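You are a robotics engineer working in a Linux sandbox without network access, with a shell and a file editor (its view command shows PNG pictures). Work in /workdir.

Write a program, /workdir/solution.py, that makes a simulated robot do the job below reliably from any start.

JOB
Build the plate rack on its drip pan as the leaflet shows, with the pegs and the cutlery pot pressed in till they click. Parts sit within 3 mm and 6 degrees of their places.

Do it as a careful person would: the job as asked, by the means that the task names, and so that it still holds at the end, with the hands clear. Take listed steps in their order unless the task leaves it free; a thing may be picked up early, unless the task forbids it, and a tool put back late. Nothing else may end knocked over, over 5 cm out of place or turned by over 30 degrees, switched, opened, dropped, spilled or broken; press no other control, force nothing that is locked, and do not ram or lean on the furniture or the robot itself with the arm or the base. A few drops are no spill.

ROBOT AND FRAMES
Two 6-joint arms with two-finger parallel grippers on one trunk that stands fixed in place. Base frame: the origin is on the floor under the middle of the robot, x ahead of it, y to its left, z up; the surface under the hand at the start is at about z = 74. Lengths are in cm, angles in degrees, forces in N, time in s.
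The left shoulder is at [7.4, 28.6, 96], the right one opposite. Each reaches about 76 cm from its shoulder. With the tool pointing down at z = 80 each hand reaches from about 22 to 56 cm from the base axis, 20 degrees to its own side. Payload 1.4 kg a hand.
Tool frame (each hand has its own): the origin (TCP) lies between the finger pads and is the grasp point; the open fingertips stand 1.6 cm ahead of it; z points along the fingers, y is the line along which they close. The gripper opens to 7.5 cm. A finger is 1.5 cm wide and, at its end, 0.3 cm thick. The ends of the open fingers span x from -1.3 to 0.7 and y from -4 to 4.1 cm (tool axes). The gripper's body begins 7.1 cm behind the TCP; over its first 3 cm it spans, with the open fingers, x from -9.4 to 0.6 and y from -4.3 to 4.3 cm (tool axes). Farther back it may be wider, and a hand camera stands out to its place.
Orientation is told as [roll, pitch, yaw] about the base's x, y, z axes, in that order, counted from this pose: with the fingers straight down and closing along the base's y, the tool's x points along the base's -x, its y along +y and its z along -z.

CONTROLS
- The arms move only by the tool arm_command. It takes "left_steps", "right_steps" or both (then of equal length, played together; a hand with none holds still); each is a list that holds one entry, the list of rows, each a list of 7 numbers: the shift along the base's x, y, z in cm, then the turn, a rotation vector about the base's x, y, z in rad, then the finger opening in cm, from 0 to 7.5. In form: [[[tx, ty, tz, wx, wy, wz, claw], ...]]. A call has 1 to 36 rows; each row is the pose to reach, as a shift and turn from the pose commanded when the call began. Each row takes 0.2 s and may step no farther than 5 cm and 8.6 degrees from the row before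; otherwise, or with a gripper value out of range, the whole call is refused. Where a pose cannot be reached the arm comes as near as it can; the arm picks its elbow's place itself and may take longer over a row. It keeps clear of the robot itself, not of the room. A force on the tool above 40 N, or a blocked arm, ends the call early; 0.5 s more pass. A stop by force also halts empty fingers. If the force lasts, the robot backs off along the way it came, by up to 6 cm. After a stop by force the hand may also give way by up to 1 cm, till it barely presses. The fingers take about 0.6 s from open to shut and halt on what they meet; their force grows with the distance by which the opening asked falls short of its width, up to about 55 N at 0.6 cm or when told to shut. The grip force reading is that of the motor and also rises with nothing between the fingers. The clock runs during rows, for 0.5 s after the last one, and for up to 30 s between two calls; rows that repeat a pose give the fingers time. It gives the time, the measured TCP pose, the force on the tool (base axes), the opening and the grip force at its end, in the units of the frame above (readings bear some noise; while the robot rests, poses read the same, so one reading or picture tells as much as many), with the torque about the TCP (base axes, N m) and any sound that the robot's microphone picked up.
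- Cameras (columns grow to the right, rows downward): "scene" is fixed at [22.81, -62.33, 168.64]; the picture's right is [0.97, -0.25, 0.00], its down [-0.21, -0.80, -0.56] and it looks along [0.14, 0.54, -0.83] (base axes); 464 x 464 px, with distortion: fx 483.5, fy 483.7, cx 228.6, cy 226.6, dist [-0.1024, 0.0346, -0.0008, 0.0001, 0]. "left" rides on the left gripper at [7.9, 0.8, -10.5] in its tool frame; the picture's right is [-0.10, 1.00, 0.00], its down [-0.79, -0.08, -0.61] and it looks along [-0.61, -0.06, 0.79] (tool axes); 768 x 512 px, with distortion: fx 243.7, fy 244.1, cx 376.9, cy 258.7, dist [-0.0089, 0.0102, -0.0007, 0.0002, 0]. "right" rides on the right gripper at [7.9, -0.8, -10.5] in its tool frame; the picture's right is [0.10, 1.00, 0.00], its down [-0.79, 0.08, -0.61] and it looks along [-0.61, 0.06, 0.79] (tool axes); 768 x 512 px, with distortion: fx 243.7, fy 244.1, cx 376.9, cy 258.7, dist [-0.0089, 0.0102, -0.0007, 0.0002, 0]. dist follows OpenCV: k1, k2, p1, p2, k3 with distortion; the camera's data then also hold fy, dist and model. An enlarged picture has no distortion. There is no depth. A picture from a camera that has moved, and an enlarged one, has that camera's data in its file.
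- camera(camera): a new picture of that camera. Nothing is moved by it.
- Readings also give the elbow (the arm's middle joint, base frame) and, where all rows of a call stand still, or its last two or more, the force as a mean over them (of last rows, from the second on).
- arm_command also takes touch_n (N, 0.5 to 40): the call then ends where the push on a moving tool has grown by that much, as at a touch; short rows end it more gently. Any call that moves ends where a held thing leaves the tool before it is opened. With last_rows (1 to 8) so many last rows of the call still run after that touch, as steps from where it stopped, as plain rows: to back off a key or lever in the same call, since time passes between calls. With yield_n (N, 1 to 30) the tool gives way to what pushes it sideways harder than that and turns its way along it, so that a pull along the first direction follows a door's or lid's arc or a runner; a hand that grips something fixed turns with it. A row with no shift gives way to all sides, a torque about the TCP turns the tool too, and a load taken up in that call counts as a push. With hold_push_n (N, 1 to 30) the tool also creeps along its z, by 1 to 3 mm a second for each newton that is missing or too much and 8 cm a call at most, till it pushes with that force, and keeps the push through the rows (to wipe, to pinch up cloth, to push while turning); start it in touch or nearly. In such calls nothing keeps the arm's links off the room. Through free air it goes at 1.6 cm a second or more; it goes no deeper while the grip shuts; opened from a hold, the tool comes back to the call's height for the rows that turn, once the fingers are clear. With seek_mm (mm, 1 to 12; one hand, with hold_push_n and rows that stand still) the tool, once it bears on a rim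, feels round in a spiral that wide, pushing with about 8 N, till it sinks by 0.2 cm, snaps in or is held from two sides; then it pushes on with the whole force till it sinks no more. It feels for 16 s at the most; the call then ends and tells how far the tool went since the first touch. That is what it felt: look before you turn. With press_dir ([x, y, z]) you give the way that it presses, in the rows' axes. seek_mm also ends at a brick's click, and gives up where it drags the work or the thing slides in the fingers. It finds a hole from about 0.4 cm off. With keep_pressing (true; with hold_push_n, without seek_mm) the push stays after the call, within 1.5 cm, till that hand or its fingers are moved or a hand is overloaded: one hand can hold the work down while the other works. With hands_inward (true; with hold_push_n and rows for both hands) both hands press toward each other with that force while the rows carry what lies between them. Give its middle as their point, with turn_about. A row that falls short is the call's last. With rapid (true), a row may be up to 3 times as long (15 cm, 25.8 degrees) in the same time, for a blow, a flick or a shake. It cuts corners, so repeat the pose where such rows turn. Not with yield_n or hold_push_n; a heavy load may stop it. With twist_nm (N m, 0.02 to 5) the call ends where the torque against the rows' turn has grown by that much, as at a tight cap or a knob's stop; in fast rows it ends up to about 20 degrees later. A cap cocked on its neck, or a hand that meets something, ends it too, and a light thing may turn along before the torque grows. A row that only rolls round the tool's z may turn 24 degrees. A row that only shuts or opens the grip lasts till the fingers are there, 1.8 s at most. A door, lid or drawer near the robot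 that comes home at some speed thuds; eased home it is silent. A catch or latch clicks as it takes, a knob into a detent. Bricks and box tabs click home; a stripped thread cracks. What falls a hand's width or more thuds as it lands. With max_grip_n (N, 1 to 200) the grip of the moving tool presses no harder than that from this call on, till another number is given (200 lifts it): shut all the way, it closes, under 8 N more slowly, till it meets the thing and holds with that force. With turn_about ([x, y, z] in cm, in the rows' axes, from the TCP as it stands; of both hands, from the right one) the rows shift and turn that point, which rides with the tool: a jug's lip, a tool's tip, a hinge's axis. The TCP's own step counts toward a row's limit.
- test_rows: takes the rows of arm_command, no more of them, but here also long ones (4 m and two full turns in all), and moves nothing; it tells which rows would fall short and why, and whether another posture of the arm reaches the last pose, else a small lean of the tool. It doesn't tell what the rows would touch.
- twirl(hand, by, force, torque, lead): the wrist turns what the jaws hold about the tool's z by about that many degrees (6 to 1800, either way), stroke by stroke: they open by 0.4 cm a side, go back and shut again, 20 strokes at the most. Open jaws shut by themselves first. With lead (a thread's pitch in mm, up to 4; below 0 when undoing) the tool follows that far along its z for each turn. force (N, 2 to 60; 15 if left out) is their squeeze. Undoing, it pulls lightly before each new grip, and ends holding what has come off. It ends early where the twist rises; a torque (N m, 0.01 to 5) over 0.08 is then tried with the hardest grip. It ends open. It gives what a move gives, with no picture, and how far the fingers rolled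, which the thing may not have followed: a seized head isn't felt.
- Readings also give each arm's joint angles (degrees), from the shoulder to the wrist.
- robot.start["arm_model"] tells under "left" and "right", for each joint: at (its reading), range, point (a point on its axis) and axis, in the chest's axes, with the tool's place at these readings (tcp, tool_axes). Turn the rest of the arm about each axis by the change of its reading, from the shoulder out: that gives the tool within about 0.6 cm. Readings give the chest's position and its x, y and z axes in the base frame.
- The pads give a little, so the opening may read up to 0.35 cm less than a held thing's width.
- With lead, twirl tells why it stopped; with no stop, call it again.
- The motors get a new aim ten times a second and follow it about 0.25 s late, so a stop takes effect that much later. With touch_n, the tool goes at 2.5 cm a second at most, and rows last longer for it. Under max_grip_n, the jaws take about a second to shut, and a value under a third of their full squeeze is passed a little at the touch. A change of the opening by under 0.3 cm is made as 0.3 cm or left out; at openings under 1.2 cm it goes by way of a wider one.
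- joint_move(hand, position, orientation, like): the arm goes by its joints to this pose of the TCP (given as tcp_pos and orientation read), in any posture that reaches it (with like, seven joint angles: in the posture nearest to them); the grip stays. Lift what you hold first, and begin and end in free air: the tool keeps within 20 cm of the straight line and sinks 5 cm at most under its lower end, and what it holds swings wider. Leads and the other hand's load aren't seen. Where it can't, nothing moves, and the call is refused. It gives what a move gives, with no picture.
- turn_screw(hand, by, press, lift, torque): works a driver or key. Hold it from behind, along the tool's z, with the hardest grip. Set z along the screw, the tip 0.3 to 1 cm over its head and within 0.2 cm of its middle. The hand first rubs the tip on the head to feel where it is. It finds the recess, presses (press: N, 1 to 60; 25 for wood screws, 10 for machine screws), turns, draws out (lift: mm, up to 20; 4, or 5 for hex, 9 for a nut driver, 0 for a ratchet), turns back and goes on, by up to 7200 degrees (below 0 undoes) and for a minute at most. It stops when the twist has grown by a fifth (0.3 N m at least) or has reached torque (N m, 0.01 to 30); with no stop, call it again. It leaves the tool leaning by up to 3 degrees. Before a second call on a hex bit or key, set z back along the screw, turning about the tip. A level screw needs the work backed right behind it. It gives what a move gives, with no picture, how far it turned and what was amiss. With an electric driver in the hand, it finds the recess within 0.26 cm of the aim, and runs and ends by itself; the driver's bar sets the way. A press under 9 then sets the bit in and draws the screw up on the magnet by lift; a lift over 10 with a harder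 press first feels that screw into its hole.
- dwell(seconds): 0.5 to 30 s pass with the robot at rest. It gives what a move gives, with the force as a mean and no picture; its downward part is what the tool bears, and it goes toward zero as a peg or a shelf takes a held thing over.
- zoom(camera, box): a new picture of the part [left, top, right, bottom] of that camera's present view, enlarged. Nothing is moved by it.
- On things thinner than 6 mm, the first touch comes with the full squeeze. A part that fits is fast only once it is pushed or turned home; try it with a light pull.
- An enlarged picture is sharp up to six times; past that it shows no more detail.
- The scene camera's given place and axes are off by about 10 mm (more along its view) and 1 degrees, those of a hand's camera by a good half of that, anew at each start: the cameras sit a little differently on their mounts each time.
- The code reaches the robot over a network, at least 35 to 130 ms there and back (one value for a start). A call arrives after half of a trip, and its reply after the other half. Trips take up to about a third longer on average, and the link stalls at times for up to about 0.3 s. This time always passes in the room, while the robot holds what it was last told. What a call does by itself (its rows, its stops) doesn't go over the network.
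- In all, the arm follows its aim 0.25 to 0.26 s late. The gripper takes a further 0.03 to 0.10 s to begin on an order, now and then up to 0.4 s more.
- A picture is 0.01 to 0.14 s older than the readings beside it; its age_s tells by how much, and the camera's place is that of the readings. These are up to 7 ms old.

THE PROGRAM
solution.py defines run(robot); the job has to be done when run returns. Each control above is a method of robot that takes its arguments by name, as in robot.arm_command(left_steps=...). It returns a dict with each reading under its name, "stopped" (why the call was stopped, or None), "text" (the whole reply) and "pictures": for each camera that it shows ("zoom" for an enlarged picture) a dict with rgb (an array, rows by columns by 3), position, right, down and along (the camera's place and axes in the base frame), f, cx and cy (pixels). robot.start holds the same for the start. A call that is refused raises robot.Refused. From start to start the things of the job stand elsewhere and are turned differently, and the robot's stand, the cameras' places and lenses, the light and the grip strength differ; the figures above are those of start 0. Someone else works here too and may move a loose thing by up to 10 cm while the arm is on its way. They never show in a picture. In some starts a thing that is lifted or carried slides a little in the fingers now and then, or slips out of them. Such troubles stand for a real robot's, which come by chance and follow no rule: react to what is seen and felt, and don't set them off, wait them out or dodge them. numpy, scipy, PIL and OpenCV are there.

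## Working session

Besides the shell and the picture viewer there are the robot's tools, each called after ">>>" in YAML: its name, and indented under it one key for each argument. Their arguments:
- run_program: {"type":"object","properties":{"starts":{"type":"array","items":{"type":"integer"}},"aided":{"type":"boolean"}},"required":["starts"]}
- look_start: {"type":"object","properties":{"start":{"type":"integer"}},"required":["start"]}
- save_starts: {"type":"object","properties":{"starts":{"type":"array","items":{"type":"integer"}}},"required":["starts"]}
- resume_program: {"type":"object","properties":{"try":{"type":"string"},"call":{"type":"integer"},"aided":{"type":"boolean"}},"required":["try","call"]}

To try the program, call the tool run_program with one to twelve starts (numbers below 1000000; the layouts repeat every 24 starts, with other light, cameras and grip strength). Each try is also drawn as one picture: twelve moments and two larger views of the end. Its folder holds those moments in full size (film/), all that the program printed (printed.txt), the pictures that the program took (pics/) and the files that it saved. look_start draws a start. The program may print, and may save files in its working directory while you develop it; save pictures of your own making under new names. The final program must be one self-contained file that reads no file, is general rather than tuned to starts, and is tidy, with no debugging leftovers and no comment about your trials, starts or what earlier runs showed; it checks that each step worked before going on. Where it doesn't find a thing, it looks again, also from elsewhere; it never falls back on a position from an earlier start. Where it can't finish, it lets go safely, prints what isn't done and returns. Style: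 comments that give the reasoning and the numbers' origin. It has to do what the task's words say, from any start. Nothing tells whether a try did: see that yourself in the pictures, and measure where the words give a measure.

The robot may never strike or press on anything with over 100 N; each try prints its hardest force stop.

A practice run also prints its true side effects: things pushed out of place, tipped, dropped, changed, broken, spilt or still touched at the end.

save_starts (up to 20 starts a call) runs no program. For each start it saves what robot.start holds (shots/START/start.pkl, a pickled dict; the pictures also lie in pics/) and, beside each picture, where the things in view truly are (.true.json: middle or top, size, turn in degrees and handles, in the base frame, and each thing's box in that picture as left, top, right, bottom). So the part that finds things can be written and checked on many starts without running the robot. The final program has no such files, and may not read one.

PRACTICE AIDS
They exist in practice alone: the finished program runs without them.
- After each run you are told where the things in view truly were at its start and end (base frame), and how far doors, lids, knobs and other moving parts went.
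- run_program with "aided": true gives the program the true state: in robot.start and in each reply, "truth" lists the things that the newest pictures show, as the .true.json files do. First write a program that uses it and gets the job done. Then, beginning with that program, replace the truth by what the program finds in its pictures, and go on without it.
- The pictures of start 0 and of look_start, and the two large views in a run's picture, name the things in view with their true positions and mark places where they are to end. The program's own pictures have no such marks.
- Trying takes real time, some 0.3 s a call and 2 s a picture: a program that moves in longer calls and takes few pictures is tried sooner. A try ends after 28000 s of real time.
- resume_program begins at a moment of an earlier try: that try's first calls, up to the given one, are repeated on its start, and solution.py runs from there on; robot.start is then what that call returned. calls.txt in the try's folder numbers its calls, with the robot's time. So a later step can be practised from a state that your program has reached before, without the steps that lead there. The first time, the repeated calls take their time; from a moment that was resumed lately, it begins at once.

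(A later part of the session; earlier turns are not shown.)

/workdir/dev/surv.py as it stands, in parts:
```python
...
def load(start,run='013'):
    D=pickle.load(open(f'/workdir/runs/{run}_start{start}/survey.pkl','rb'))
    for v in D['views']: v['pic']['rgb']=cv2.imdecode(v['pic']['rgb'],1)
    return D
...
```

>>> run_program:
  starts: [1,2,4]
  aided: true

```text
start 1: the program ran to its end; ended at 97 s after 101 calls; force stops 0; side effects: none; picture: runs/015_start1/film.png
truly, at the start (base frame, cm): drip pan middle [36.7, 11.6, 74.7], turned -90.0 degrees; rack foot middle [38.1, 32.8, 76.6], turned -89.0 degrees; rack foot middle [38.0, 38.0, 76.6], turned -89.0 degrees; plain rail middle [41.8, 43.5, 75.7], turned 1.0 degrees; plain rail middle [41.7, 49.1, 75.7], turned 1.0 degrees; green rail middle [43.5, 59.8, 75.4], turned 16.0 degrees; long peg middle [53.5, -10.2, 80.7], turned -89.0 degrees; long peg middle [53.6, -16.2, 80.7], turned -89.0 degrees; long peg middle [53.8, -22.2, 80.7], turned -89.0 degrees; long peg middle [53.9, -28.2, 80.7], turned -89.0 degrees; long peg middle [47.3, -10.4, 80.7], turned -89.0 degrees; long peg middle [47.5, -16.4, 80.7], turned -89.0 degrees; long peg middle [47.6, -22.4, 80.7], turned -89.0 degrees; long peg middle [47.7, -28.4, 80.7], turned -89.0 degrees; short peg middle [41.0, -10.5, 78.7], turned -89.0 degrees; short peg middle [41.2, -16.5, 78.7], turned -89.0 degrees
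truly, at the end (base frame, cm): drip pan middle [36.7, 11.6, 74.7], turned -90.0 degrees; rack foot middle [38.1, 32.8, 76.6], turned -89.0 degrees; rack foot middle [38.0, 38.0, 76.6], turned -89.0 degrees; plain rail middle [41.8, 43.5, 75.7], turned 1.0 degrees; plain rail middle [41.7, 49.1, 75.7], turned 1.0 degrees; green rail middle [43.5, 59.8, 75.4], turned 16.0 degrees; long peg middle [53.5, -10.2, 80.7], turned -89.0 degrees; long peg middle [53.6, -16.2, 80.7], turned -89.0 degrees; long peg middle [53.8, -22.2, 80.7], turned -89.0 degrees; long peg middle [53.9, -28.2, 80.7], turned -89.0 degrees; long peg middle [47.3, -10.4, 80.7], turned -89.0 degrees; long peg middle [47.5, -16.4, 80.7], turned -89.0 degrees; long peg middle [47.6, -22.4, 80.7], turned -89.0 degrees; long peg middle [47.7, -28.4, 80.7], turned -89.0 degrees; short peg middle [41.0, -10.5, 78.7], turned -89.0 degrees; short peg middle [41.2, -16.5, 78.7], turned -89.0 degrees

start 2: the program ran to its end; ended at 93 s after 101 calls; force stops 0; side effects: none; picture: runs/015_start2/film.png
truly, at the start (base frame, cm): drip pan middle [45.2, 10.7, 74.7], turned -90.0 degrees; rack foot middle [30.8, 31.2, 76.6], turned 92.0 degrees; rack foot middle [35.1, 36.4, 76.6], turned -87.0 degrees; plain rail middle [44.0, 42.2, 75.7], turned 2.0 degrees; plain rail middle [44.4, 49.5, 75.7], turned 172.0 degrees; green rail middle [37.6, 63.9, 74.9], turned -23.0 degrees; long peg middle [53.7, -14.8, 80.7], turned -94.0 degrees; long peg middle [53.3, -20.8, 80.7], turned -94.0 degrees; long peg middle [52.9, -26.8, 80.7], turned -94.0 degrees; long peg middle [52.4, -32.8, 80.7], turned -94.0 degrees; long peg middle [47.5, -14.4, 80.7], turned -94.0 degrees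; long peg middle [47.1, -20.4, 80.7], turned -94.0 degrees; long peg middle [46.7, -26.4, 80.7], turned -94.0 degrees; long peg middle [46.3, -32.3, 80.7], turned -94.0 degrees; short peg middle [41.2, -13.9, 78.7], turned -94.0 degrees; short peg middle [40.8, -19.9, 78.7], turned -94.0 degrees
truly, at the end (base frame, cm): drip pan middle [45.2, 10.7, 74.7], turned -90.0 degrees; rack foot middle [30.8, 31.2, 76.6], turned 92.0 degrees; rack foot middle [35.1, 36.4, 76.6], turned -87.0 degrees; plain rail middle [44.0, 42.2, 75.7], turned 2.0 degrees; plain rail middle [44.4, 49.5, 75.7], turned 172.0 degrees; green rail middle [37.6, 63.9, 74.9], turned -23.0 degrees; long peg middle [53.7, -14.8, 80.7], turned -94.0 degrees; long peg middle [53.3, -20.8, 80.7], turned -94.0 degrees; long peg middle [52.9, -26.8, 80.7], turned -94.0 degrees; long peg middle [52.4, -32.8, 80.7], turned -94.0 degrees; long peg middle [47.5, -14.4, 80.7], turned -94.0 degrees; long peg middle [47.1, -20.4, 80.7], turned -94.0 degrees; long peg middle [46.7, -26.4, 80.7], turned -94.0 degrees; long peg middle [46.3, -32.3, 80.7], turned -94.0 degrees; short peg middle [41.2, -13.9, 78.7], turned -94.0 degrees; short peg middle [40.8, -19.9, 78.7], turned -94.0 degrees

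start 4: the program ran to its end; ended at 69 s after 57 calls; force stops 0; side effects: none; picture: runs/015_start4/film.png
truly, at the start (base frame, cm): drip pan middle [44.7, 15.4, 74.7], turned -85.0 degrees; rack foot middle [34.0, 36.3, 76.6], turned -89.0 degrees; rack foot middle [33.9, 41.5, 76.6], turned -89.0 degrees; plain rail middle [37.9, 46.9, 75.7], turned 1.0 degrees; plain rail middle [47.8, 70.3, 74.9], turned -2.0 degrees; green rail middle [41.2, 56.8, 75.7], turned 22.0 degrees; long peg middle [53.0, -7.4, 80.7], turned -85.0 degrees; long peg middle [53.5, -13.4, 80.7], turned -85.0 degrees; long peg middle [54.0, -19.4, 80.7], turned -85.0 degrees; long peg middle [54.5, -25.4, 80.7], turned -85.0 degrees; long peg middle [46.8, -7.9, 80.7], turned -85.0 degrees; long peg middle [47.3, -13.9, 80.7], turned -85.0 degrees; long peg middle [47.8, -19.9, 80.7], turned -85.0 degrees; long peg middle [48.3, -25.9, 80.7], turned -85.0 degrees; short peg middle [40.5, -8.4, 78.7], turned -85.0 degrees; short peg middle [41.0, -14.4, 78.7], turned -85.0 degrees
truly, at the end (base frame, cm): drip pan middle [44.7, 15.4, 74.7], turned -85.0 degrees; rack foot middle [34.0, 36.3, 76.6], turned -89.0 degrees; rack foot middle [33.9, 41.5, 76.6], turned -89.0 degrees; plain rail middle [37.9, 46.9, 75.7], turned 1.0 degrees; plain rail middle [47.8, 70.3, 74.9], turned -2.0 degrees; green rail middle [41.2, 56.8, 75.7], turned 22.0 degrees; long peg middle [53.0, -7.4, 80.7], turned -85.0 degrees; long peg middle [53.5, -13.4, 80.7], turned -85.0 degrees; long peg middle [54.0, -19.4, 80.7], turned -85.0 degrees; long peg middle [54.5, -25.4, 80.7], turned -85.0 degrees; long peg middle [46.8, -7.9, 80.7], turned -85.0 degrees; long peg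 middle [47.3, -13.9, 80.7], turned -85.0 degrees; long peg middle [47.8, -19.9, 80.7], turned -85.0 degrees; long peg middle [48.3, -25.9, 80.7], turned -85.0 degrees; short peg middle [40.5, -8.4, 78.7], turned -85.0 degrees; short peg middle [41.0, -14.4, 78.7], turned -85.0 degrees
```

```bash
cd /workdir && cat > tmp/t3.py <<'EOF'
import pickle,numpy as np,sys
np.set_printoptions(precision=2,suppress=True,linewidth=200,floatmode='fixed',sign=' ')
O=pickle.load(open(sys.argv[1]+'/out.pkl','rb'));c=np.zeros(3);p0,o0,j0=O[3][2:5]
for tag,t,p,o,j,F,M in O:
    if len(tag)>1: c=c+tag[1]
    print(tag[0][:3],'c',c,'p',p-p0,'o',' '.join(f'{x:4.1f}' for x in o-o0),'j',' '.join(f'{x:4.1f}' for x in np.delete(j-j0,2)),'F',' '.join(f'{x:4.1f}' for x in F))
EOF
python tmp/t3.py runs/015_start1
```

```text
dwe c [ 0.00  0.00  0.00] p [ 0.01 -0.01  0.00] o  0.0  0.0  0.0 j  0.0  0.0  0.0  0.0  0.0  0.0 F  2.3 -0.5  0.6
dwe c [ 0.00  0.00  0.00] p [ 0.01 -0.01  0.00] o  0.0  0.0  0.0 j  0.0  0.0  0.0  0.0  0.0  0.0 F  1.9 -0.6  0.7
dwe c [ 0.00  0.00  0.00] p [ 0.00 -0.01  0.00] o  0.0  0.0  0.0 j  0.0  0.0  0.0  0.0  0.0  0.0 F  2.1 -0.5  0.2
dwe c [ 0.00  0.00  0.00] p [ 0.00  0.00  0.00] o  0.0  0.0  0.0 j  0.0  0.0  0.0  0.0  0.0  0.0 F  1.6 -0.2  0.5
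fin c [ 0.05  0.00  0.00] p [ 0.00  0.00  0.00] o  0.0  0.0  0.0 j  0.0  0.0  0.0  0.0  0.0  0.0 F  2.4 -0.3  0.5
fin c [ 0.10  0.00  0.00] p [ 0.09  0.02  0.05] o  0.0 -0.1  0.0 j  0.0  0.1 -0.1  0.0  0.0 -0.1 F -2.4 -1.1 -0.2
fin c [ 0.15  0.00  0.00] p [ 0.13  0.02 -0.01] o  0.0 -0.1  0.0 j -0.1  0.2 -0.3  0.0  0.0 -0.1 F -2.4  0.2  0.0
fin c [ 0.20  0.00  0.00] p [ 0.16  0.02 -0.06] o  0.0  0.0  0.0 j -0.1  0.4 -0.3 -0.1  0.0 -0.1 F -1.8 -0.5 -1.0
fin c [ 0.25  0.00  0.00] p [ 0.23  0.16  0.00] o  0.1 -0.1  0.0 j -0.3  0.4 -0.4 -0.1  0.0 -0.4 F -3.0  0.2 -1.3
fin c [ 0.30  0.00  0.00] p [ 0.36  0.14  0.06] o  0.1 -0.2  0.0 j -0.3  0.5 -0.6 -0.1  0.0 -0.4 F -2.9 -0.6 -0.9
fin c [ 0.35  0.00  0.00] p [ 0.37  0.14  0.07] o  0.1 -0.3  0.0 j -0.3  0.5 -0.6 -0.1  0.0 -0.4 F -3.0  0.1 -0.1
fin c [ 0.40  0.00  0.00] p [ 0.37  0.14  0.07] o  0.1 -0.3  0.0 j -0.3  0.5 -0.7 -0.1  0.0 -0.4 F -1.7  0.6 -0.8
dwe c [ 0.40  0.00  0.00] p [ 0.38  0.14  0.07] o  0.1 -0.3  0.0 j -0.3  0.5 -0.7 -0.1  0.0 -0.4 F -2.3  0.2 -0.7
fin c [ 0.35  0.00  0.00] p [ 0.38  0.14  0.07] o  0.1 -0.3  0.0 j -0.3  0.5 -0.7 -0.1  0.0 -0.4 F -0.9 -0.2 -1.8
fin c [ 0.30  0.00  0.00] p [ 0.37  0.11  0.09] o  0.1 -0.3 -0.1 j -0.2  0.5 -0.7 -0.1  0.0 -0.4 F  0.8 -0.4 -0.2
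fin c [ 0.25  0.00  0.00] p [ 0.36  0.10  0.08] o  0.1 -0.3 -0.1 j -0.2  0.5 -0.6 -0.1  0.0 -0.4 F  0.4 -0.3  1.0
fin c [ 0.20  0.00  0.00] p [ 0.31  0.06  0.04] o  0.1 -0.2 -0.2 j -0.1  0.5 -0.6 -0.1  0.0 -0.3 F  0.0  0.0  0.1
fin c [ 0.15  0.00  0.00] p [ 0.33  0.01  0.06] o  0.1 -0.2 -0.2 j  0.0  0.5 -0.6  0.0  0.0 -0.3 F -0.7  0.7 -0.7
fin c [ 0.10  0.00  0.00] p [ 0.28  0.05  0.01] o  0.1 -0.1 -0.2 j -0.1  0.5 -0.5  0.0  0.0 -0.3 F  1.8 -0.5  0.2
fin c [ 0.05  0.00  0.00] p [ 0.27  0.05  0.00] o  0.1 -0.1 -0.2 j -0.1  0.4 -0.5  0.0  0.0 -0.3 F  1.7 -0.3 -0.6
fin c [ 0.00  0.00  0.00] p [ 0.11  0.02 -0.07] o  0.2  0.0 -0.3 j  0.0  0.2 -0.2  0.0  0.0 -0.3 F  1.0  1.2 -0.9
fin c [-0.05  0.00  0.00] p [-0.03  0.02 -0.02] o  0.2 -0.1 -0.3 j  0.0 -0.1  0.1  0.0  0.0 -0.3 F  2.0 -0.1  1.3
fin c [-0.10  0.00  0.00] p [-0.03  0.02 -0.03] o  0.2  0.0 -0.3 j  0.0 -0.1  0.2  0.0  0.0 -0.3 F  2.4  0.1  0.2
dwe c [-0.10  0.00  0.00] p [-0.03  0.02 -0.03] o  0.2  0.0 -0.3 j  0.0 -0.1  0.2  0.0  0.0 -0.3 F  2.1 -0.1  0.1
big c [ 0.40  0.00  0.00] p [ 0.46  0.10  0.11] o  0.1 -0.3 -0.1 j -0.2  0.7 -0.9  0.0  0.0 -0.4 F -3.7  0.9 -1.0
dwe c [ 0.40  0.00  0.00] p [ 0.47  0.10  0.12] o  0.1 -0.3  0.0 j -0.2  0.7 -0.9  0.0  0.0 -0.4 F -2.5 -0.0 -1.2
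dwe c [ 0.40  0.00  0.00] p [ 0.48  0.10  0.12] o  0.1 -0.3  0.0 j -0.2  0.7 -0.9  0.0  0.0 -0.4 F -2.4  0.0 -0.8
big c [-0.10  0.00  0.00] p [ 0.11  0.08  0.03] o  0.2 -0.2 -0.2 j  0.0  0.1 -0.1 -0.1  0.0 -0.3 F  2.8 -1.0  1.6
dwe c [-0.10  0.00  0.00] p [ 0.05  0.06 -0.01] o  0.1 -0.1 -0.2 j  0.0  0.0  0.0 -0.1  0.0 -0.3 F  2.7 -0.6  0.6
dwe c [-0.10  0.00  0.00] p [ 0.05  0.06 -0.02] o  0.1 -0.1 -0.2 j  0.0  0.0  0.0 -0.1  0.0 -0.3 F  2.4 -0.6  0.5
big c [ 0.40  0.00  0.00] p [ 0.47  0.05  0.03] o  0.1 -0.2 -0.1 j -0.1  0.8 -0.9  0.0  0.0 -0.3 F -2.1  0.2 -1.1
dwe c [ 0.40  0.00  0.00] p [ 0.47  0.05  0.04] o  0.1 -0.2 -0.1 j -0.1  0.8 -1.0  0.0  0.0 -0.3 F -2.5 -0.0 -0.8
dwe c [ 0.40  0.00  0.00] p [ 0.48  0.05  0.04] o  0.1 -0.2 -0.1 j -0.1  0.8 -1.0  0.0  0.0 -0.3 F -2.5  0.2 -0.7
big c [-0.10  0.00  0.00] p [ 0.07  0.03 -0.06] o  0.2  0.0 -0.2 j  0.0  0.1 -0.1 -0.1  0.0 -0.3 F  2.8 -0.7  1.2
dwe c [-0.10  0.00  0.00] p [ 0.07  0.03 -0.07] o  0.1  0.0 -0.2 j  0.0  0.1 -0.1  0.0  0.0 -0.3 F  2.5 -0.3  0.6
dwe c [-0.10  0.00  0.00] p [ 0.06  0.03 -0.07] o  0.1  0.0 -0.2 j  0.0  0.1 -0.1  0.0  0.0 -0.3 F  2.3 -0.2  0.9
fin c [-0.10  0.05  0.00] p [ 0.04  0.17 -0.02] o  0.1  0.0 -0.1 j -0.2  0.0  0.0  0.0  0.0 -0.4 F  2.2 -1.1  0.8
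fin c [-0.10  0.10  0.00] p [-0.02  0.17 -0.10] o  0.1  0.1  0.0 j -0.2  0.0  0.2 -0.1  0.0 -0.4 F  3.0 -2.1  0.9
fin c [-0.10  0.15  0.00] p [-0.02  0.18 -0.10] o  0.1  0.1  0.0 j -0.2  0.0  0.2 -0.1  0.0 -0.4 F  1.8 -0.5 -0.1
fin c [-0.10  0.20  0.00] p [-0.01  0.21 -0.10] o  0.1  0.1  0.0 j -0.3  0.0  0.2 -0.1  0.0 -0.4 F -0.8 -1.2  0.4
fin c [-0.10  0.25  0.00] p [ 0.00  0.22 -0.10] o  0.1  0.1  0.0 j -0.3  0.0  0.2 -0.1  0.0 -0.4 F  0.2 -0.9 -0.5
fin c [-0.10  0.30  0.00] p [ 0.02  0.30 -0.08] o  0.2  0.1  0.1 j -0.4  0.0  0.2 -0.1  0.0 -0.4 F  3.4 -0.4  0.7
fin c [-0.10  0.35  0.00] p [-0.01  0.41 -0.15] o  0.2  0.1  0.1 j -0.6  0.0  0.4 -0.2  0.0 -0.5 F  2.8 -0.7  1.5
fin c [-0.10  0.40  0.00] p [-0.10  0.44 -0.12] o  0.2  0.1  0.1 j -0.6 -0.2  0.5 -0.2  0.0 -0.5 F  2.6 -0.7  0.9
dwe c [-0.10  0.40  0.00] p [-0.10  0.44 -0.12] o  0.2  0.1  0.1 j -0.6 -0.2  0.5 -0.2  0.0 -0.5 F  2.2 -0.6  0.4
fin c [-0.10  0.35  0.00] p [-0.10  0.42 -0.12] o  0.2  0.1  0.1 j -0.6 -0.2  0.5 -0.2  0.0 -0.5 F  1.7 -0.3 -0.6
fin c [-0.10  0.30  0.00] p [-0.04  0.34 -0.08] o  0.2  0.0  0.0 j -0.5 -0.2  0.4 -0.2  0.0 -0.5 F -1.6  0.4 -1.3
fin c [-0.10  0.25  0.00] p [-0.03  0.34 -0.07] o  0.2  0.0  0.0 j -0.5 -0.2  0.4 -0.2  0.0 -0.5 F -1.6  0.8 -1.2
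fin c [-0.10  0.20  0.00] p [-0.03  0.34 -0.07] o  0.2  0.0  0.0 j -0.5 -0.2  0.4 -0.2  0.0 -0.5 F -0.9 -0.3 -0.9
fin c [-0.10  0.15  0.00] p [-0.06  0.30 -0.09] o  0.2  0.0 -0.1 j -0.3 -0.2  0.4 -0.2  0.0 -0.5 F -1.6  0.2 -2.1
fin c [-0.10  0.10  0.00] p [-0.04  0.29 -0.07] o  0.2 -0.1 -0.1 j -0.3 -0.2  0.3 -0.2  0.0 -0.5 F -1.2 -0.1 -1.4
fin c [-0.10  0.05  0.00] p [-0.04  0.19 -0.05] o  0.2 -0.1 -0.2 j -0.2 -0.2  0.3 -0.2  0.0 -0.5 F -0.2  0.4 -1.1
fin c [-0.10  0.00  0.00] p [-0.03  0.19 -0.04] o  0.2 -0.1 -0.2 j -0.2 -0.2  0.3 -0.2  0.0 -0.5 F -0.5 -0.1 -0.6
fin c [-0.10 -0.05  0.00] p [-0.06  0.10 -0.07] o  0.2 -0.1 -0.3 j -0.1 -0.2  0.3 -0.2  0.0 -0.5 F  1.1  0.4  0.1
fin c [-0.10 -0.10  0.00] p [ 0.10  0.04  0.03] o  0.2 -0.2 -0.4 j  0.0 -0.1  0.0 -0.2  0.0 -0.5 F -1.8  0.5 -0.8
dwe c [-0.10 -0.10  0.00] p [ 0.11  0.03  0.04] o  0.2 -0.3 -0.4 j  0.0 -0.1  0.0 -0.2  0.0 -0.5 F -2.0  0.9 -1.1
big c [-0.10  0.40  0.00] p [ 0.01  0.48  0.01] o  0.2 -0.2  0.1 j -0.7 -0.3  0.3 -0.2 -0.1 -0.7 F  2.8 -0.7  0.2
dwe c [-0.10  0.40  0.00] p [ 0.01  0.49  0.01] o  0.2 -0.2  0.1 j -0.7 -0.3  0.3 -0.2  0.0 -0.7 F  2.4 -0.9  0.7
dwe c [-0.10  0.40  0.00] p [ 0.00  0.49  0.01] o  0.2 -0.2  0.1 j -0.7 -0.3  0.3 -0.2  0.0 -0.7 F  2.2 -0.7  0.5
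big c [-0.10 -0.10  0.00] p [-0.07 -0.12 -0.01] o  0.1 -0.2 -0.3 j  0.2 -0.2  0.3 -0.2  0.0 -0.2 F -1.6  0.0 -1.7
dwe c [-0.10 -0.10  0.00] p [-0.06 -0.13  0.00] o  0.1 -0.2 -0.4 j  0.3 -0.2  0.3 -0.2  0.0 -0.2 F -2.0  0.6 -0.7
dwe c [-0.10 -0.10  0.00] p [-0.06 -0.13  0.00] o  0.1 -0.2 -0.4 j  0.3 -0.2  0.3 -0.2  0.0 -0.2 F -1.6  0.3 -0.6
big c [-0.10  0.40  0.00] p [-0.03  0.40 -0.01] o  0.2 -0.1  0.1 j -0.6 -0.3  0.4 -0.2 -0.1 -0.6 F  2.7 -0.6  0.2
dwe c [-0.10  0.40  0.00] p [-0.03  0.41 -0.01] o  0.2 -0.1  0.1 j -0.6 -0.3  0.4 -0.2  0.0 -0.6 F  1.9 -0.4  0.4
dwe c [-0.10  0.40  0.00] p [-0.03  0.41 -0.02] o  0.2 -0.1  0.1 j -0.6 -0.3  0.4 -0.2  0.0 -0.6 F  1.7 -0.7  0.6
big c [-0.10 -0.10  0.00] p [-0.09 -0.03 -0.03] o  0.1 -0.1 -0.3 j  0.1 -0.3  0.4 -0.2  0.0 -0.3 F  1.2  0.1  1.3
dwe c [-0.10 -0.10  0.00] p [-0.08 -0.04 -0.03] o  0.1 -0.1 -0.4 j  0.1 -0.2  0.3 -0.2  0.0 -0.3 F -1.2  0.6 -0.4
dwe c [-0.10 -0.10  0.00] p [-0.08 -0.04 -0.03] o  0.1 -0.1 -0.4 j  0.1 -0.2  0.3 -0.2  0.0 -0.3 F -1.1  0.8 -0.6
fin c [-0.10 -0.10  0.05] p [-0.02 -0.06  0.02] o  0.1 -0.2 -0.4 j  0.2 -0.2  0.2 -0.2  0.0 -0.3 F -1.7  1.4 -0.6
fin c [-0.10 -0.10  0.10] p [-0.02 -0.06  0.02] o  0.1 -0.2 -0.4 j  0.2 -0.2  0.2 -0.2  0.0 -0.3 F -2.1  0.9 -1.7
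fin c [-0.10 -0.10  0.15] p [ 0.02 -0.09  0.10] o  0.1 -0.3 -0.4 j  0.2 -0.2  0.1 -0.1  0.0 -0.3 F -0.3  1.6 -1.5
fin c [-0.10 -0.10  0.20] p [ 0.02 -0.09  0.10] o  0.1 -0.3 -0.4 j  0.2 -0.2  0.1 -0.1  0.0 -0.3 F -1.7  1.0 -1.1
fin c [-0.10 -0.10  0.25] p [ 0.09 -0.07  0.28] o  0.1 -0.4 -0.4 j  0.1 -0.2 -0.3  0.2  0.0 -0.3 F -1.1  0.3 -1.0
fin c [-0.10 -0.10  0.30] p [ 0.09 -0.07  0.29] o  0.1 -0.4 -0.4 j  0.1 -0.2 -0.3  0.2  0.0 -0.3 F -1.5  0.8 -1.1
fin c [-0.10 -0.10  0.35] p [ 0.15 -0.04  0.39] o  0.1 -0.5 -0.3 j  0.1 -0.2 -0.6  0.4  0.0 -0.3 F -0.7 -0.2 -0.9
fin c [-0.10 -0.10  0.40] p [ 0.15 -0.04  0.39] o  0.1 -0.5 -0.3 j  0.1 -0.2 -0.6  0.4  0.0 -0.3 F -1.1  1.1 -0.9
dwe c [-0.10 -0.10  0.40] p [ 0.15 -0.04  0.39] o  0.1 -0.5 -0.3 j  0.1 -0.2 -0.6  0.4  0.0 -0.3 F -1.0  0.4 -0.6
fin c [-0.10 -0.10  0.35] p [ 0.16 -0.04  0.40] o  0.1 -0.5 -0.3 j  0.1 -0.2 -0.6  0.4  0.0 -0.3 F -0.5 -0.2 -1.0
fin c [-0.10 -0.10  0.30] p [ 0.11 -0.08  0.35] o  0.1 -0.4 -0.3 j  0.1 -0.2 -0.5  0.4  0.0 -0.3 F  1.9  0.1  0.1
fin c [-0.10 -0.10  0.25] p [ 0.04 -0.01  0.28] o  0.1 -0.3 -0.3 j  0.1 -0.2 -0.4  0.4  0.0 -0.3 F  2.2 -0.4  0.6
fin c [-0.10 -0.10  0.20] p [ 0.03 -0.01  0.28] o  0.1 -0.3 -0.3 j  0.1 -0.2 -0.4  0.4  0.0 -0.3 F  0.6  0.6  0.9
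fin c [-0.10 -0.10  0.15] p [-0.08  0.03  0.17] o  0.1  0.0 -0.2 j  0.0 -0.2 -0.1  0.4  0.0 -0.3 F  1.5 -0.6  0.3
fin c [-0.10 -0.10  0.10] p [-0.15 -0.02  0.07] o  0.1  0.1 -0.3 j  0.1 -0.3  0.1  0.3  0.0 -0.3 F  1.8 -0.5 -0.1
fin c [-0.10 -0.10  0.05] p [-0.16 -0.05  0.02] o  0.1  0.1 -0.4 j  0.1 -0.3  0.2  0.2  0.0 -0.3 F  1.4 -0.3 -0.5
fin c [-0.10 -0.10  0.00] p [-0.12  0.01  0.02] o  0.1  0.0 -0.3 j  0.1 -0.2  0.2  0.1  0.0 -0.3 F  0.1  0.3  0.6
fin c [-0.10 -0.10 -0.05] p [-0.08  0.01 -0.01] o  0.1  0.1 -0.3 j  0.1 -0.1  0.1  0.1  0.0 -0.3 F -3.1  0.1 -0.2
fin c [-0.10 -0.10 -0.10] p [-0.09 -0.02 -0.03] o  0.1  0.0 -0.3 j  0.1 -0.1  0.2  0.0  0.0 -0.3 F  1.3 -0.1  0.8
dwe c [-0.10 -0.10 -0.10] p [-0.08  0.02 -0.03] o  0.1  0.1 -0.3 j  0.0 -0.1  0.2  0.0  0.0 -0.3 F -0.1 -0.1  0.4
big c [-0.10 -0.10  0.40] p [ 0.03  0.06  0.32] o  0.1 -0.2 -0.2 j  0.0 -0.2 -0.5  0.6  0.0 -0.3 F  0.4 -0.4 -2.2
dwe c [-0.10 -0.10  0.40] p [ 0.04  0.06  0.32] o  0.1 -0.2 -0.2 j  0.0 -0.2 -0.5  0.5  0.0 -0.3 F -0.0  0.1 -1.5
dwe c [-0.10 -0.10  0.40] p [ 0.04  0.06  0.33] o  0.1 -0.2 -0.2 j  0.0 -0.2 -0.5  0.5  0.0 -0.3 F  0.1 -0.2 -1.3
big c [-0.10 -0.10 -0.10] p [ 0.01  0.06  0.03] o  0.1  0.0 -0.2 j -0.1 -0.1  0.0  0.1  0.0 -0.3 F -2.1  0.6 -0.7
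dwe c [-0.10 -0.10 -0.10] p [ 0.02  0.06  0.01] o  0.1  0.0 -0.2 j -0.1  0.0  0.0  0.0  0.0 -0.3 F -0.1 -0.3  0.9
dwe c [-0.10 -0.10 -0.10] p [ 0.02  0.06  0.00] o  0.1  0.0 -0.2 j -0.1  0.0  0.0  0.0  0.0 -0.3 F -0.2 -0.3  0.7
big c [-0.10 -0.10  0.40] p [ 0.13 -0.03  0.35] o  0.1 -0.3 -0.3 j  0.1 -0.1 -0.7  0.5  0.0 -0.3 F -1.1 -0.9 -1.3
dwe c [-0.10 -0.10  0.40] p [ 0.13 -0.03  0.36] o  0.1 -0.3 -0.3 j  0.1 -0.1 -0.7  0.5  0.0 -0.3 F -1.3  0.2 -0.9
dwe c [-0.10 -0.10  0.40] p [ 0.14 -0.03  0.37] o  0.1 -0.3 -0.3 j  0.1 -0.1 -0.7  0.5  0.0 -0.3 F -1.3  0.2 -1.3
big c [-0.10 -0.10 -0.10] p [-0.02  0.03 -0.01] o  0.1  0.0 -0.2 j  0.0 -0.1  0.1 -0.1  0.0 -0.3 F  1.6  0.0  2.0
dwe c [-0.10 -0.10 -0.10] p [-0.03  0.03 -0.02] o  0.1  0.0 -0.2 j  0.0 -0.1  0.1 -0.1  0.0 -0.3 F  1.1 -0.2  0.8
dwe c [-0.10 -0.10 -0.10] p [-0.03  0.03 -0.02] o  0.1  0.0 -0.2 j  0.0 -0.1  0.1 -0.1  0.0 -0.3 F  0.7 -0.3  0.7
```

```bash
cd /workdir && python tmp/t3.py runs/015_start4 | cut -c1-100;  python tmp/t3.py runs/015_start2 | cut -c1-105 | grep -v dwe | head -44
```

```text
dwe c [ 0.00  0.00  0.00] p [ 0.01 -0.01  0.00] o  0.0  0.0  0.0 j  0.0  0.0  0.0  0.0  0.0  0.0 F  
dwe c [ 0.00  0.00  0.00] p [ 0.00  0.00  0.00] o  0.0  0.0  0.0 j  0.0  0.0  0.0  0.0  0.0  0.0 F  
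dwe c [ 0.00  0.00  0.00] p [ 0.00  0.00  0.00] o  0.0  0.0  0.0 j  0.0  0.0  0.0  0.0  0.0  0.0 F  
dwe c [ 0.00  0.00  0.00] p [ 0.00  0.00  0.00] o  0.0  0.0  0.0 j  0.0  0.0  0.0  0.0  0.0  0.0 F  
zer c [ 0.00  0.00  0.00] p [-0.01  0.00 -0.01] o  0.0  0.0  0.0 j  0.0  0.0  0.0  0.0  0.0  0.0 F  
zer c [ 0.00  0.00  0.00] p [-0.01  0.01 -0.01] o  0.0  0.0  0.0 j  0.0  0.0  0.0  0.0  0.0  0.0 F  
zer c [ 0.00  0.00  0.00] p [-0.01  0.01 -0.01] o  0.0  0.0  0.0 j  0.0  0.0  0.0  0.0  0.0  0.0 F  
zer c [ 0.00  0.00  0.00] p [-0.01  0.01 -0.01] o  0.0  0.0  0.0 j  0.0  0.0  0.0  0.0  0.0  0.0 F  
zer c [ 0.00  0.00  0.00] p [-0.01  0.01 -0.01] o  0.0  0.0  0.0 j  0.0  0.0  0.1  0.0  0.0  0.0 F  
zer c [ 0.00  0.00  0.00] p [-0.01  0.01 -0.01] o  0.0  0.0  0.0 j  0.0  0.0  0.1  0.0  0.0  0.0 F  
zer c [ 0.00  0.00  0.00] p [-0.01  0.01 -0.01] o  0.0  0.0  0.0 j  0.0  0.0  0.1  0.0  0.0  0.0 F  
zer c [ 0.00  0.00  0.00] p [-0.01  0.02  0.00] o  0.0  0.0  0.0 j  0.0 -0.1  0.1  0.0  0.0  0.0 F  
up c [ 0.00  0.00  1.00] p [ 0.10 -0.04  0.82] o  0.0 -0.3  0.0 j  0.0 -0.2 -1.6  1.5  0.0  0.0 F  0
dow c [ 0.00  0.00  0.00] p [-0.12 -0.02 -0.11] o  0.0  0.1 -0.1 j  0.1 -0.2  0.4 -0.1  0.0  0.0 F  
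dwe c [ 0.00  0.00  0.00] p [-0.13 -0.01 -0.12] o  0.0  0.1 -0.1 j  0.1 -0.2  0.4 -0.1  0.0  0.0 F  
dwe c [ 0.00  0.00  0.00] p [-0.13 -0.01 -0.12] o  0.0  0.1 -0.1 j  0.1 -0.2  0.4 -0.1  0.0  0.0 F  
up c [ 0.00  0.00  1.00] p [ 0.09 -0.02  0.90] o  0.0 -0.3 -0.1 j  0.0 -0.2 -1.8  1.7  0.0 -0.1 F -2
dow c [ 0.00  0.00  0.00] p [ 0.00  0.09  0.10] o  0.1 -0.1  0.0 j -0.1 -0.1 -0.1  0.1  0.0 -0.2 F -
dwe c [ 0.00  0.00  0.00] p [-0.01  0.09  0.09] o  0.1 -0.1  0.0 j -0.1 -0.1 -0.1  0.1  0.0 -0.2 F  
dwe c [ 0.00  0.00  0.00] p [-0.01  0.10  0.08] o  0.1 -0.1  0.0 j -0.1 -0.1  0.0  0.1  0.0 -0.2 F  
up c [ 0.00  0.00  1.00] p [ 0.04  0.07  1.01] o  0.1 -0.3  0.0 j -0.1 -0.3 -1.9  1.9  0.0 -0.2 F -1
dow c [ 0.00  0.00  0.00] p [-0.05  0.02  0.12] o  0.1 -0.2 -0.2 j  0.0 -0.3  0.1  0.1  0.0 -0.1 F -
dwe c [ 0.00  0.00  0.00] p [-0.10  0.00  0.03] o  0.2 -0.1 -0.2 j  0.1 -0.3  0.3 -0.1  0.1 -0.1 F  
dwe c [ 0.00  0.00  0.00] p [-0.11  0.00  0.03] o  0.2 -0.1 -0.2 j  0.1 -0.3  0.4 -0.1  0.1 -0.1 F  
up c [ 0.00  0.00  1.00] p [ 0.04  0.04  0.96] o  0.2 -0.5 -0.1 j  0.0 -0.5 -1.5  1.5  0.1 -0.2 F  0
dow c [ 0.00  0.00  0.00] p [-0.12  0.08  0.16] o  0.2 -0.2 -0.1 j  0.0 -0.5  0.3  0.0  0.1 -0.2 F  
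dwe c [ 0.00  0.00  0.00] p [-0.13  0.08  0.15] o  0.2 -0.2 -0.1 j  0.0 -0.5  0.3  0.0  0.1 -0.2 F  
dwe c [ 0.00  0.00  0.00] p [-0.13  0.08  0.15] o  0.2 -0.2 -0.1 j  0.0 -0.5  0.4  0.0  0.1 -0.2 F  
up c [ 0.00  0.00  1.00] p [-0.10  0.07  1.03] o  0.2 -0.5 -0.1 j  0.0 -0.9 -1.2  1.6  0.1 -0.2 F  1
dow c [ 0.00  0.00  0.00] p [-0.22  0.03  0.16] o  0.2 -0.4 -0.2 j  0.1 -0.8  0.7 -0.2  0.1 -0.2 F  
dwe c [ 0.00  0.00  0.00] p [-0.22  0.03  0.15] o  0.2 -0.4 -0.2 j  0.1 -0.8  0.7 -0.2  0.1 -0.2 F  
dwe c [ 0.00  0.00  0.00] p [-0.23  0.03  0.15] o  0.2 -0.3 -0.2 j  0.1 -0.8  0.7 -0.2  0.1 -0.2 F  
up c [ 0.00  0.00  1.00] p [-0.10 -0.01  1.02] o  0.2 -0.6 -0.3 j  0.1 -0.9 -1.1  1.4  0.1 -0.2 F -0
dow c [ 0.00  0.00  0.00] p [-0.12  0.04  0.17] o  0.2 -0.4 -0.2 j  0.1 -0.6  0.3 -0.1  0.1 -0.2 F  
dwe c [ 0.00  0.00  0.00] p [-0.13  0.04  0.16] o  0.2 -0.4 -0.2 j  0.1 -0.6  0.4 -0.1  0.1 -0.2 F -
up c [ 0.00  0.00  1.00] p [ 0.12  0.02  1.10] o  0.2 -0.7 -0.2 j  0.0 -0.5 -1.7  1.6  0.1 -0.2 F -1
dow c [ 0.00  0.00  0.00] p [-0.14  0.08  0.04] o  0.2 -0.3 -0.1 j  0.0 -0.5  0.6 -0.3  0.1 -0.2 F  
dwe c [ 0.00  0.00  0.00] p [-0.14  0.08  0.04] o  0.2 -0.2 -0.1 j  0.0 -0.5  0.6 -0.3  0.1 -0.2 F  
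up c [ 0.00  0.00  1.00] p [ 0.01  0.03  0.97] o  0.2 -0.5 -0.2 j  0.1 -0.6 -1.4  1.5  0.1 -0.2 F -0
dow c [ 0.00  0.00  0.00] p [-0.17  0.08  0.17] o  0.2 -0.2 -0.2 j  0.0 -0.6  0.3  0.1  0.1 -0.2 F  
dwe c [ 0.00  0.00  0.00] p [-0.17  0.08  0.17] o  0.2 -0.2 -0.2 j  0.0 -0.6  0.4  0.1  0.1 -0.2 F  
up c [ 0.00  0.00  1.00] p [-0.02  0.13  1.04] o  0.2 -0.6 -0.1 j -0.1 -0.7 -1.4  1.6  0.1 -0.2 F -0
dow c [ 0.00  0.00  0.00] p [-0.13  0.16  0.22] o  0.3 -0.3 -0.1 j -0.1 -0.7  0.3  0.0  0.1 -0.2 F  
dwe c [ 0.00  0.00  0.00] p [-0.14  0.16  0.21] o  0.3 -0.3 -0.1 j -0.1 -0.7  0.4  0.0  0.1 -0.2 F  
out c [ 1.00  1.00  0.00] p [ 0.74  1.24  0.16] o  0.5 -0.4 -0.1 j -2.0  0.9 -1.3  0.0 -0.4 -1.9 F -
slo c [ 0.00  0.00  0.00] p [-0.16  0.16 -0.04] o  0.3 -0.2 -0.6 j -0.1 -0.5  0.7 -0.3  0.0 -0.6 F  
dwe c [ 0.00  0.00  0.00] p [-0.16  0.16 -0.04] o  0.3 -0.2 -0.6 j -0.1 -0.5  0.7 -0.3  0.0 -0.6 F  
out c [ 1.00  1.00  0.00] p [ 0.93  1.14  0.14] o  0.5 -0.6 -0.1 j -1.9  1.2 -1.5 -0.2 -0.4 -1.8 F -
slo c [ 0.00  0.00  0.00] p [-0.08  0.20  0.02] o  0.3 -0.3 -0.5 j -0.2 -0.5  0.5 -0.3  0.0 -0.7 F  
dwe c [ 0.00  0.00  0.00] p [-0.08  0.20  0.02] o  0.3 -0.3 -0.5 j -0.2 -0.5  0.5 -0.3  0.0 -0.7 F  
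out c [ 1.00  1.00  0.00] p [ 0.92  1.26  0.13] o  0.5 -0.5 -0.1 j -2.1  1.1 -1.4 -0.2 -0.4 -2.0 F -
slo c [ 0.00  0.00  0.00] p [-0.17  0.15  0.00] o  0.3 -0.2 -0.6 j -0.1 -0.6  0.7 -0.3  0.0 -0.6 F  
dwe c [ 0.00  0.00  0.00] p [-0.17  0.15  0.00] o  0.3 -0.2 -0.6 j -0.1 -0.6  0.7 -0.3  0.0 -0.6 F  
out c [ 1.00  1.00  0.00] p [ 0.87  1.13  0.09] o  0.5 -0.5 -0.1 j -1.8  1.1 -1.3 -0.3 -0.3 -1.8 F -
slo c [ 0.00  0.00  0.00] p [-0.20  0.09 -0.05] o  0.3 -0.1 -0.6 j  0.0 -0.5  0.8 -0.4  0.1 -0.5 F  
dwe c [ 0.00  0.00  0.00] p [-0.20  0.09 -0.05] o  0.3 -0.1 -0.6 j  0.0 -0.5  0.8 -0.4  0.1 -0.5 F  
fin c [ 0.05  0.00  0.00] p [ 0.13  0.01 -0.01] o  0.0 -0.1  0.0 j -0.1  0.2 -0.3  0.0  0.0 -0.1 F -4.4  
fin c [ 0.10  0.00  0.00] p [ 0.31 -0.06  0.03] o  0.0 -0.3  0.0 j -0.1  0.5 -1.0  0.0  0.0 -0.1 F -2.2  
fin c [ 0.15  0.00  0.00] p [ 0.32 -0.05  0.02] o  0.0 -0.3  0.0 j -0.1  0.5 -1.0  0.0  0.0 -0.1 F -2.0  
fin c [ 0.20  0.00  0.00] p [ 0.44 -0.08 -0.03] o  0.0 -0.4  0.0 j -0.1  0.9 -1.4  0.1  0.0 -0.1 F -4.6  
fin c [ 0.25  0.00  0.00] p [ 0.56 -0.04  0.04] o  0.1 -0.4  0.1 j -0.2  1.1 -1.9  0.3  0.0 -0.2 F -5.3  
fin c [ 0.30  0.00  0.00] p [ 0.63 -0.05  0.02] o  0.1 -0.5  0.1 j -0.3  1.3 -2.2  0.3  0.0 -0.2 F -4.9  
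fin c [ 0.35  0.00  0.00] p [ 0.63 -0.05  0.02] o  0.1 -0.5  0.1 j -0.3  1.3 -2.2  0.3  0.0 -0.2 F -4.7  
fin c [ 0.40  0.00  0.00] p [ 0.74 -0.08  0.11] o  0.1 -0.5  0.0 j -0.3  1.6 -3.0  0.8  0.0 -0.2 F -4.9  
fin c [ 0.35  0.00  0.00] p [ 0.75 -0.08  0.12] o  0.1 -0.5  0.0 j -0.3  1.6 -3.0  0.8  0.0 -0.2 F -4.4  
fin c [ 0.30  0.00  0.00] p [ 0.76 -0.08  0.12] o  0.1 -0.5  0.0 j -0.3  1.6 -3.0  0.8  0.0 -0.2 F -4.5  
fin c [ 0.25  0.00  0.00] p [ 0.74 -0.11  0.11] o  0.1 -0.5  0.0 j -0.2  1.6 -3.0  0.8  0.0 -0.2 F -3.1  
fin c [ 0.20  0.00  0.00] p [ 0.58 -0.09 -0.11] o  0.1 -0.1  0.0 j -0.2  1.5 -2.5  0.7  0.0 -0.2 F  3.0 -
fin c [ 0.15  0.00  0.00] p [ 0.57 -0.09 -0.11] o  0.1 -0.1 -0.1 j -0.2  1.5 -2.5  0.7  0.0 -0.2 F  2.0 -
fin c [ 0.10  0.00  0.00] p [ 0.44 -0.04 -0.32] o  0.1  0.2 -0.1 j -0.1  1.4 -2.0  0.7  0.0 -0.2 F  7.2 -
fin c [ 0.05  0.00  0.00] p [ 0.40 -0.02 -0.36] o  0.1  0.3 -0.1 j -0.2  1.4 -1.8  0.7  0.0 -0.2 F  4.1 -
fin c [ 0.00  0.00  0.00] p [ 0.29  0.02 -0.34] o  0.1  0.3 -0.1 j -0.1  1.2 -1.6  0.6  0.0 -0.2 F  3.6 -
fin c [-0.05  0.00  0.00] p [ 0.26 -0.05 -0.35] o  0.2  0.3 -0.2 j  0.0  1.2 -1.5  0.6  0.0 -0.2 F  2.7 -
fin c [-0.10  0.00  0.00] p [ 0.12 -0.01 -0.44] o  0.2  0.4 -0.2 j  0.0  0.9 -0.9  0.3  0.0 -0.2 F  5.4 -
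big c [ 0.40  0.00  0.00] p [ 0.73 -0.06  0.04] o  0.1 -0.4  0.0 j -0.3  1.7 -3.0  0.8 -0.1 -0.3 F -6.6  
big c [-0.10  0.00  0.00] p [ 0.09 -0.06 -0.38] o  0.2  0.4 -0.3 j  0.0  0.8 -0.7  0.3  0.0 -0.2 F  1.5 -
big c [ 0.40  0.00  0.00] p [ 0.68 -0.03  0.06] o  0.2 -0.4 -0.1 j -0.3  1.4 -2.5  0.6 -0.1 -0.3 F -6.7  
big c [-0.10  0.00  0.00] p [ 0.05  0.03 -0.37] o  0.2  0.4 -0.3 j  0.0  0.5 -0.3  0.1  0.0 -0.3 F  4.4 -
fin c [-0.10  0.05  0.00] p [ 0.02  0.04 -0.42] o  0.2  0.4 -0.3 j  0.0  0.4  0.0 -0.1  0.0 -0.3 F  4.6 -
fin c [-0.10  0.10  0.00] p [ 0.14  0.09 -0.34] o  0.2  0.2 -0.2 j -0.1  0.5 -0.2 -0.1  0.0 -0.3 F -0.5 -
fin c [-0.10  0.15  0.00] p [ 0.15  0.09 -0.33] o  0.2  0.2 -0.2 j -0.1  0.4 -0.3 -0.1  0.0 -0.3 F -1.8  
fin c [-0.10  0.20  0.00] p [ 0.11  0.21 -0.33] o  0.2  0.3 -0.1 j -0.2  0.2  0.2 -0.2  0.0 -0.3 F  4.4 -
fin c [-0.10  0.25  0.00] p [ 0.11  0.21 -0.33] o  0.2  0.3 -0.1 j -0.2  0.2  0.2 -0.2  0.0 -0.3 F  3.5 -
fin c [-0.10  0.30  0.00] p [ 0.14  0.30 -0.38] o  0.2  0.3 -0.1 j -0.3  0.2  0.3 -0.2  0.0 -0.3 F  3.6 -
fin c [-0.10  0.35  0.00] p [ 0.17  0.35 -0.33] o  0.2  0.3  0.0 j -0.4  0.1  0.3 -0.2 -0.1 -0.4 F  4.0 -
fin c [-0.10  0.40  0.00] p [ 0.17  0.36 -0.33] o  0.2  0.3  0.0 j -0.4  0.1  0.3 -0.2 -0.1 -0.4 F  3.3 -
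fin c [-0.10  0.35  0.00] p [ 0.16  0.36 -0.33] o  0.2  0.3  0.0 j -0.4  0.1  0.3 -0.2 -0.1 -0.4 F  4.3 -
fin c [-0.10  0.30  0.00] p [ 0.16  0.36 -0.32] o  0.2  0.3  0.0 j -0.4  0.1  0.3 -0.2 -0.1 -0.4 F  4.0 -
fin c [-0.10  0.25  0.00] p [ 0.22  0.28 -0.20] o  0.2  0.1 -0.1 j -0.3  0.2  0.0 -0.2  0.0 -0.4 F -2.8  
fin c [-0.10  0.20  0.00] p [ 0.23  0.18 -0.16] o  0.2  0.0 -0.1 j -0.2  0.2 -0.1 -0.2  0.0 -0.3 F -4.7  
fin c [-0.10  0.15  0.00] p [ 0.23  0.17 -0.15] o  0.2  0.0 -0.2 j -0.2  0.2 -0.1 -0.2  0.0 -0.3 F -4.0  
fin c [-0.10  0.10  0.00] p [ 0.28  0.06  0.00] o  0.2 -0.3 -0.2 j -0.1  0.3 -0.4 -0.2  0.0 -0.3 F  3.0 -
fin c [-0.10  0.05  0.00] p [ 0.24  0.06 -0.05] o  0.2 -0.2 -0.2 j -0.1  0.3 -0.3 -0.2  0.0 -0.3 F  1.1 -
fin c [-0.10  0.00  0.00] p [ 0.23 -0.01 -0.06] o  0.2 -0.2 -0.3 j -0.1  0.3 -0.4 -0.2  0.0 -0.3 F -3.2  
fin c [-0.10 -0.05  0.00] p [ 0.23 -0.01 -0.06] o  0.2 -0.2 -0.3 j -0.1  0.3 -0.4 -0.2  0.0 -0.3 F -3.5  
fin c [-0.10 -0.10  0.00] p [ 0.23 -0.02 -0.05] o  0.2 -0.2 -0.3 j -0.1  0.3 -0.4 -0.2  0.0 -0.3 F -3.0  
big c [-0.10  0.40  0.00] p [ 0.04  0.41 -0.45] o  0.2  0.4 -0.1 j -0.4 -0.1  1.0 -0.6 -0.1 -0.4 F  4.3 -
big c [-0.10 -0.10  0.00] p [ 0.23 -0.04  0.02] o  0.3 -0.4 -0.3 j  0.0  0.1 -0.2 -0.5  0.0 -0.3 F -4.4  
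big c [-0.10  0.40  0.00] p [ 0.11  0.36 -0.41] o  0.3  0.2 -0.1 j -0.4  0.0  0.8 -0.7 -0.1 -0.4 F  4.4 -
big c [-0.10 -0.10  0.00] p [ 0.16 -0.10 -0.03] o  0.3 -0.3 -0.5 j  0.0  0.1  0.0 -0.5  0.0 -0.4 F  0.9  
```

```bash
cd /workdir && python tmp/t2.py 014_start4 291 287 313; python tmp/t2.py 014_start4 128 122 170; grep -n "line_up long" runs/014_start1/log.txt | head -20
```

```text
287 0.76 0.75 dq [-0.    0.03  0.17 -0.03 -0.    0.02] q [-7.49 -0.44 -0.72] tau [0.07 0.48 0.04 0.  ]
289 0.79 0.82 dq [ 0.06 -0.16  0.22 -0.21  0.11 -0.04] q [-7.89 -0.57 -0.9 ] tau [ 0.14 -0.2   0.07  0.05]
291 0.78 0.80 dq [-0.1  -0.19  0.28 -0.22  0.16 -0.04] q [-7.74 -0.61 -1.05] tau [-0.18  0.6  -0.07  0.  ]
295 0.77 0.80 dq [-0.11 -0.13  0.28 -0.22  0.16 -0.06] q [-7.72 -0.44 -1.03] tau [0.09 0.3  0.05 0.  ]
299 0.77 0.81 dq [-0.13 -0.08  0.24 -0.23  0.15 -0.06] q [-7.7  -0.44 -1.03] tau [-0.08 -0.6  -0.05  0.  ]
303 0.79 0.82 dq [ 0.03 -0.18  0.26 -0.22  0.12 -0.04] q [-7.68 -0.69 -0.79] tau [0.01 0.8  0.03 0.02]
313 0.75 0.78 dq [-0.12 -0.28  0.29 -0.25  0.18 -0.06] q [-7.7  -0.53 -0.85] tau [-0.33  0.07 -0.13 -0.05]
122 0.66 0.72 dq [-0.06  0.18 -0.12 -0.24  0.43 -0.28] q [-31.59   2.91 -34.35] tau [0.11 1.47 0.06 0.19]
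124 0.80 0.85 dq [-0.06  0.01  0.03 -0.21  0.06 -0.02] q [-31.43   3.01 -34.71] tau [-0.56  0.19 -0.2  -0.04]
128 0.81 0.82 dq [-0.05  0.1  -0.03 -0.26  0.12 -0.02] q [-31.29   2.8  -34.38] tau [0.2  0.21 0.14 0.05]
130 0.82 0.84 dq [ 0.01  0.09  0.03 -0.21  0.04  0.03] q [-31.32   2.81 -34.4 ] tau [-0.18 -0.89 -0.09 -0.18]
134 0.83 0.84 dq [ 0.15  0.09  0.02 -0.22  0.12  0.  ] q [-31.34   2.38 -34.17] tau [-0.14 -0.42 -0.05 -0.01]
138 0.83 0.83 dq [ 0.1  -0.01 -0.   -0.06  0.08  0.02] q [-31.39   2.44 -34.51] tau [-0.04  1.15 -0.04  0.08]
147 0.76 0.76 dq [ 1.2   0.11  0.12 -1.53 -1.95  0.8 ] q [-31.43   2.51 -34.41] tau [ 0.24  1.04 -0.05  0.14]
149 0.80 0.81 dq [ 0.15  0.11  0.07 -0.19 -0.   -0.01] q [-31.4    2.65 -34.37] tau [0.24 0.66 0.09 0.13]
151 0.81 0.84 dq [ 0.22  0.12  0.03 -0.28  0.07  0.02] q [-31.96   4.23 -34.84] tau [-0.09 -0.94 -0.04 -0.09]
155 0.81 0.85 dq [ 0.2   0.15  0.   -0.25  0.07  0.02] q [-32.01   4.31 -35.14] tau [-0.41 -1.02 -0.11 -0.12]
159 0.79 0.85 dq [ 0.06  0.07  0.03 -0.23  0.07 -0.01] q [-31.97   4.41 -35.12] tau [-0.27 -0.28 -0.07 -0.03]
163 0.82 0.84 dq [ 0.05  0.05  0.01 -0.25  0.11 -0.03] q [-31.84   4.29 -35.04] tau [ 0.18 -0.13  0.06 -0.  ]
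170 0.71 0.73 dq [ 1.14  0.06  0.08 -1.49 -1.63  0.66] q [-31.92   4.23 -35.02] tau [ 0.1   1.16 -0.07  0.14]
222:[293] t400 line_up long peg in hole 1 of the back rail long peg [0. 0. 0.]
401:[563] t814 line_up long peg in hole 2 of the back rail long peg [0. 0. 0.]
508:[723] t1050 line_up long peg in hole 3 of the back rail long peg [0. 0. 0.]
588:[853] t1251 line_up long peg in hole 3 of the back rail long peg [0. 0. 0.]
695:[1011] t1483 line_up long peg in hole 4 of the back rail long peg [0. 0. 0.]
780:[1152] t1700 line_up long peg in hole 4 of the back rail long peg [0. 0. 0.]
858:[1283] t1900 line_up long peg in hole 4 of the back rail long peg [0. 0. 0.]
```

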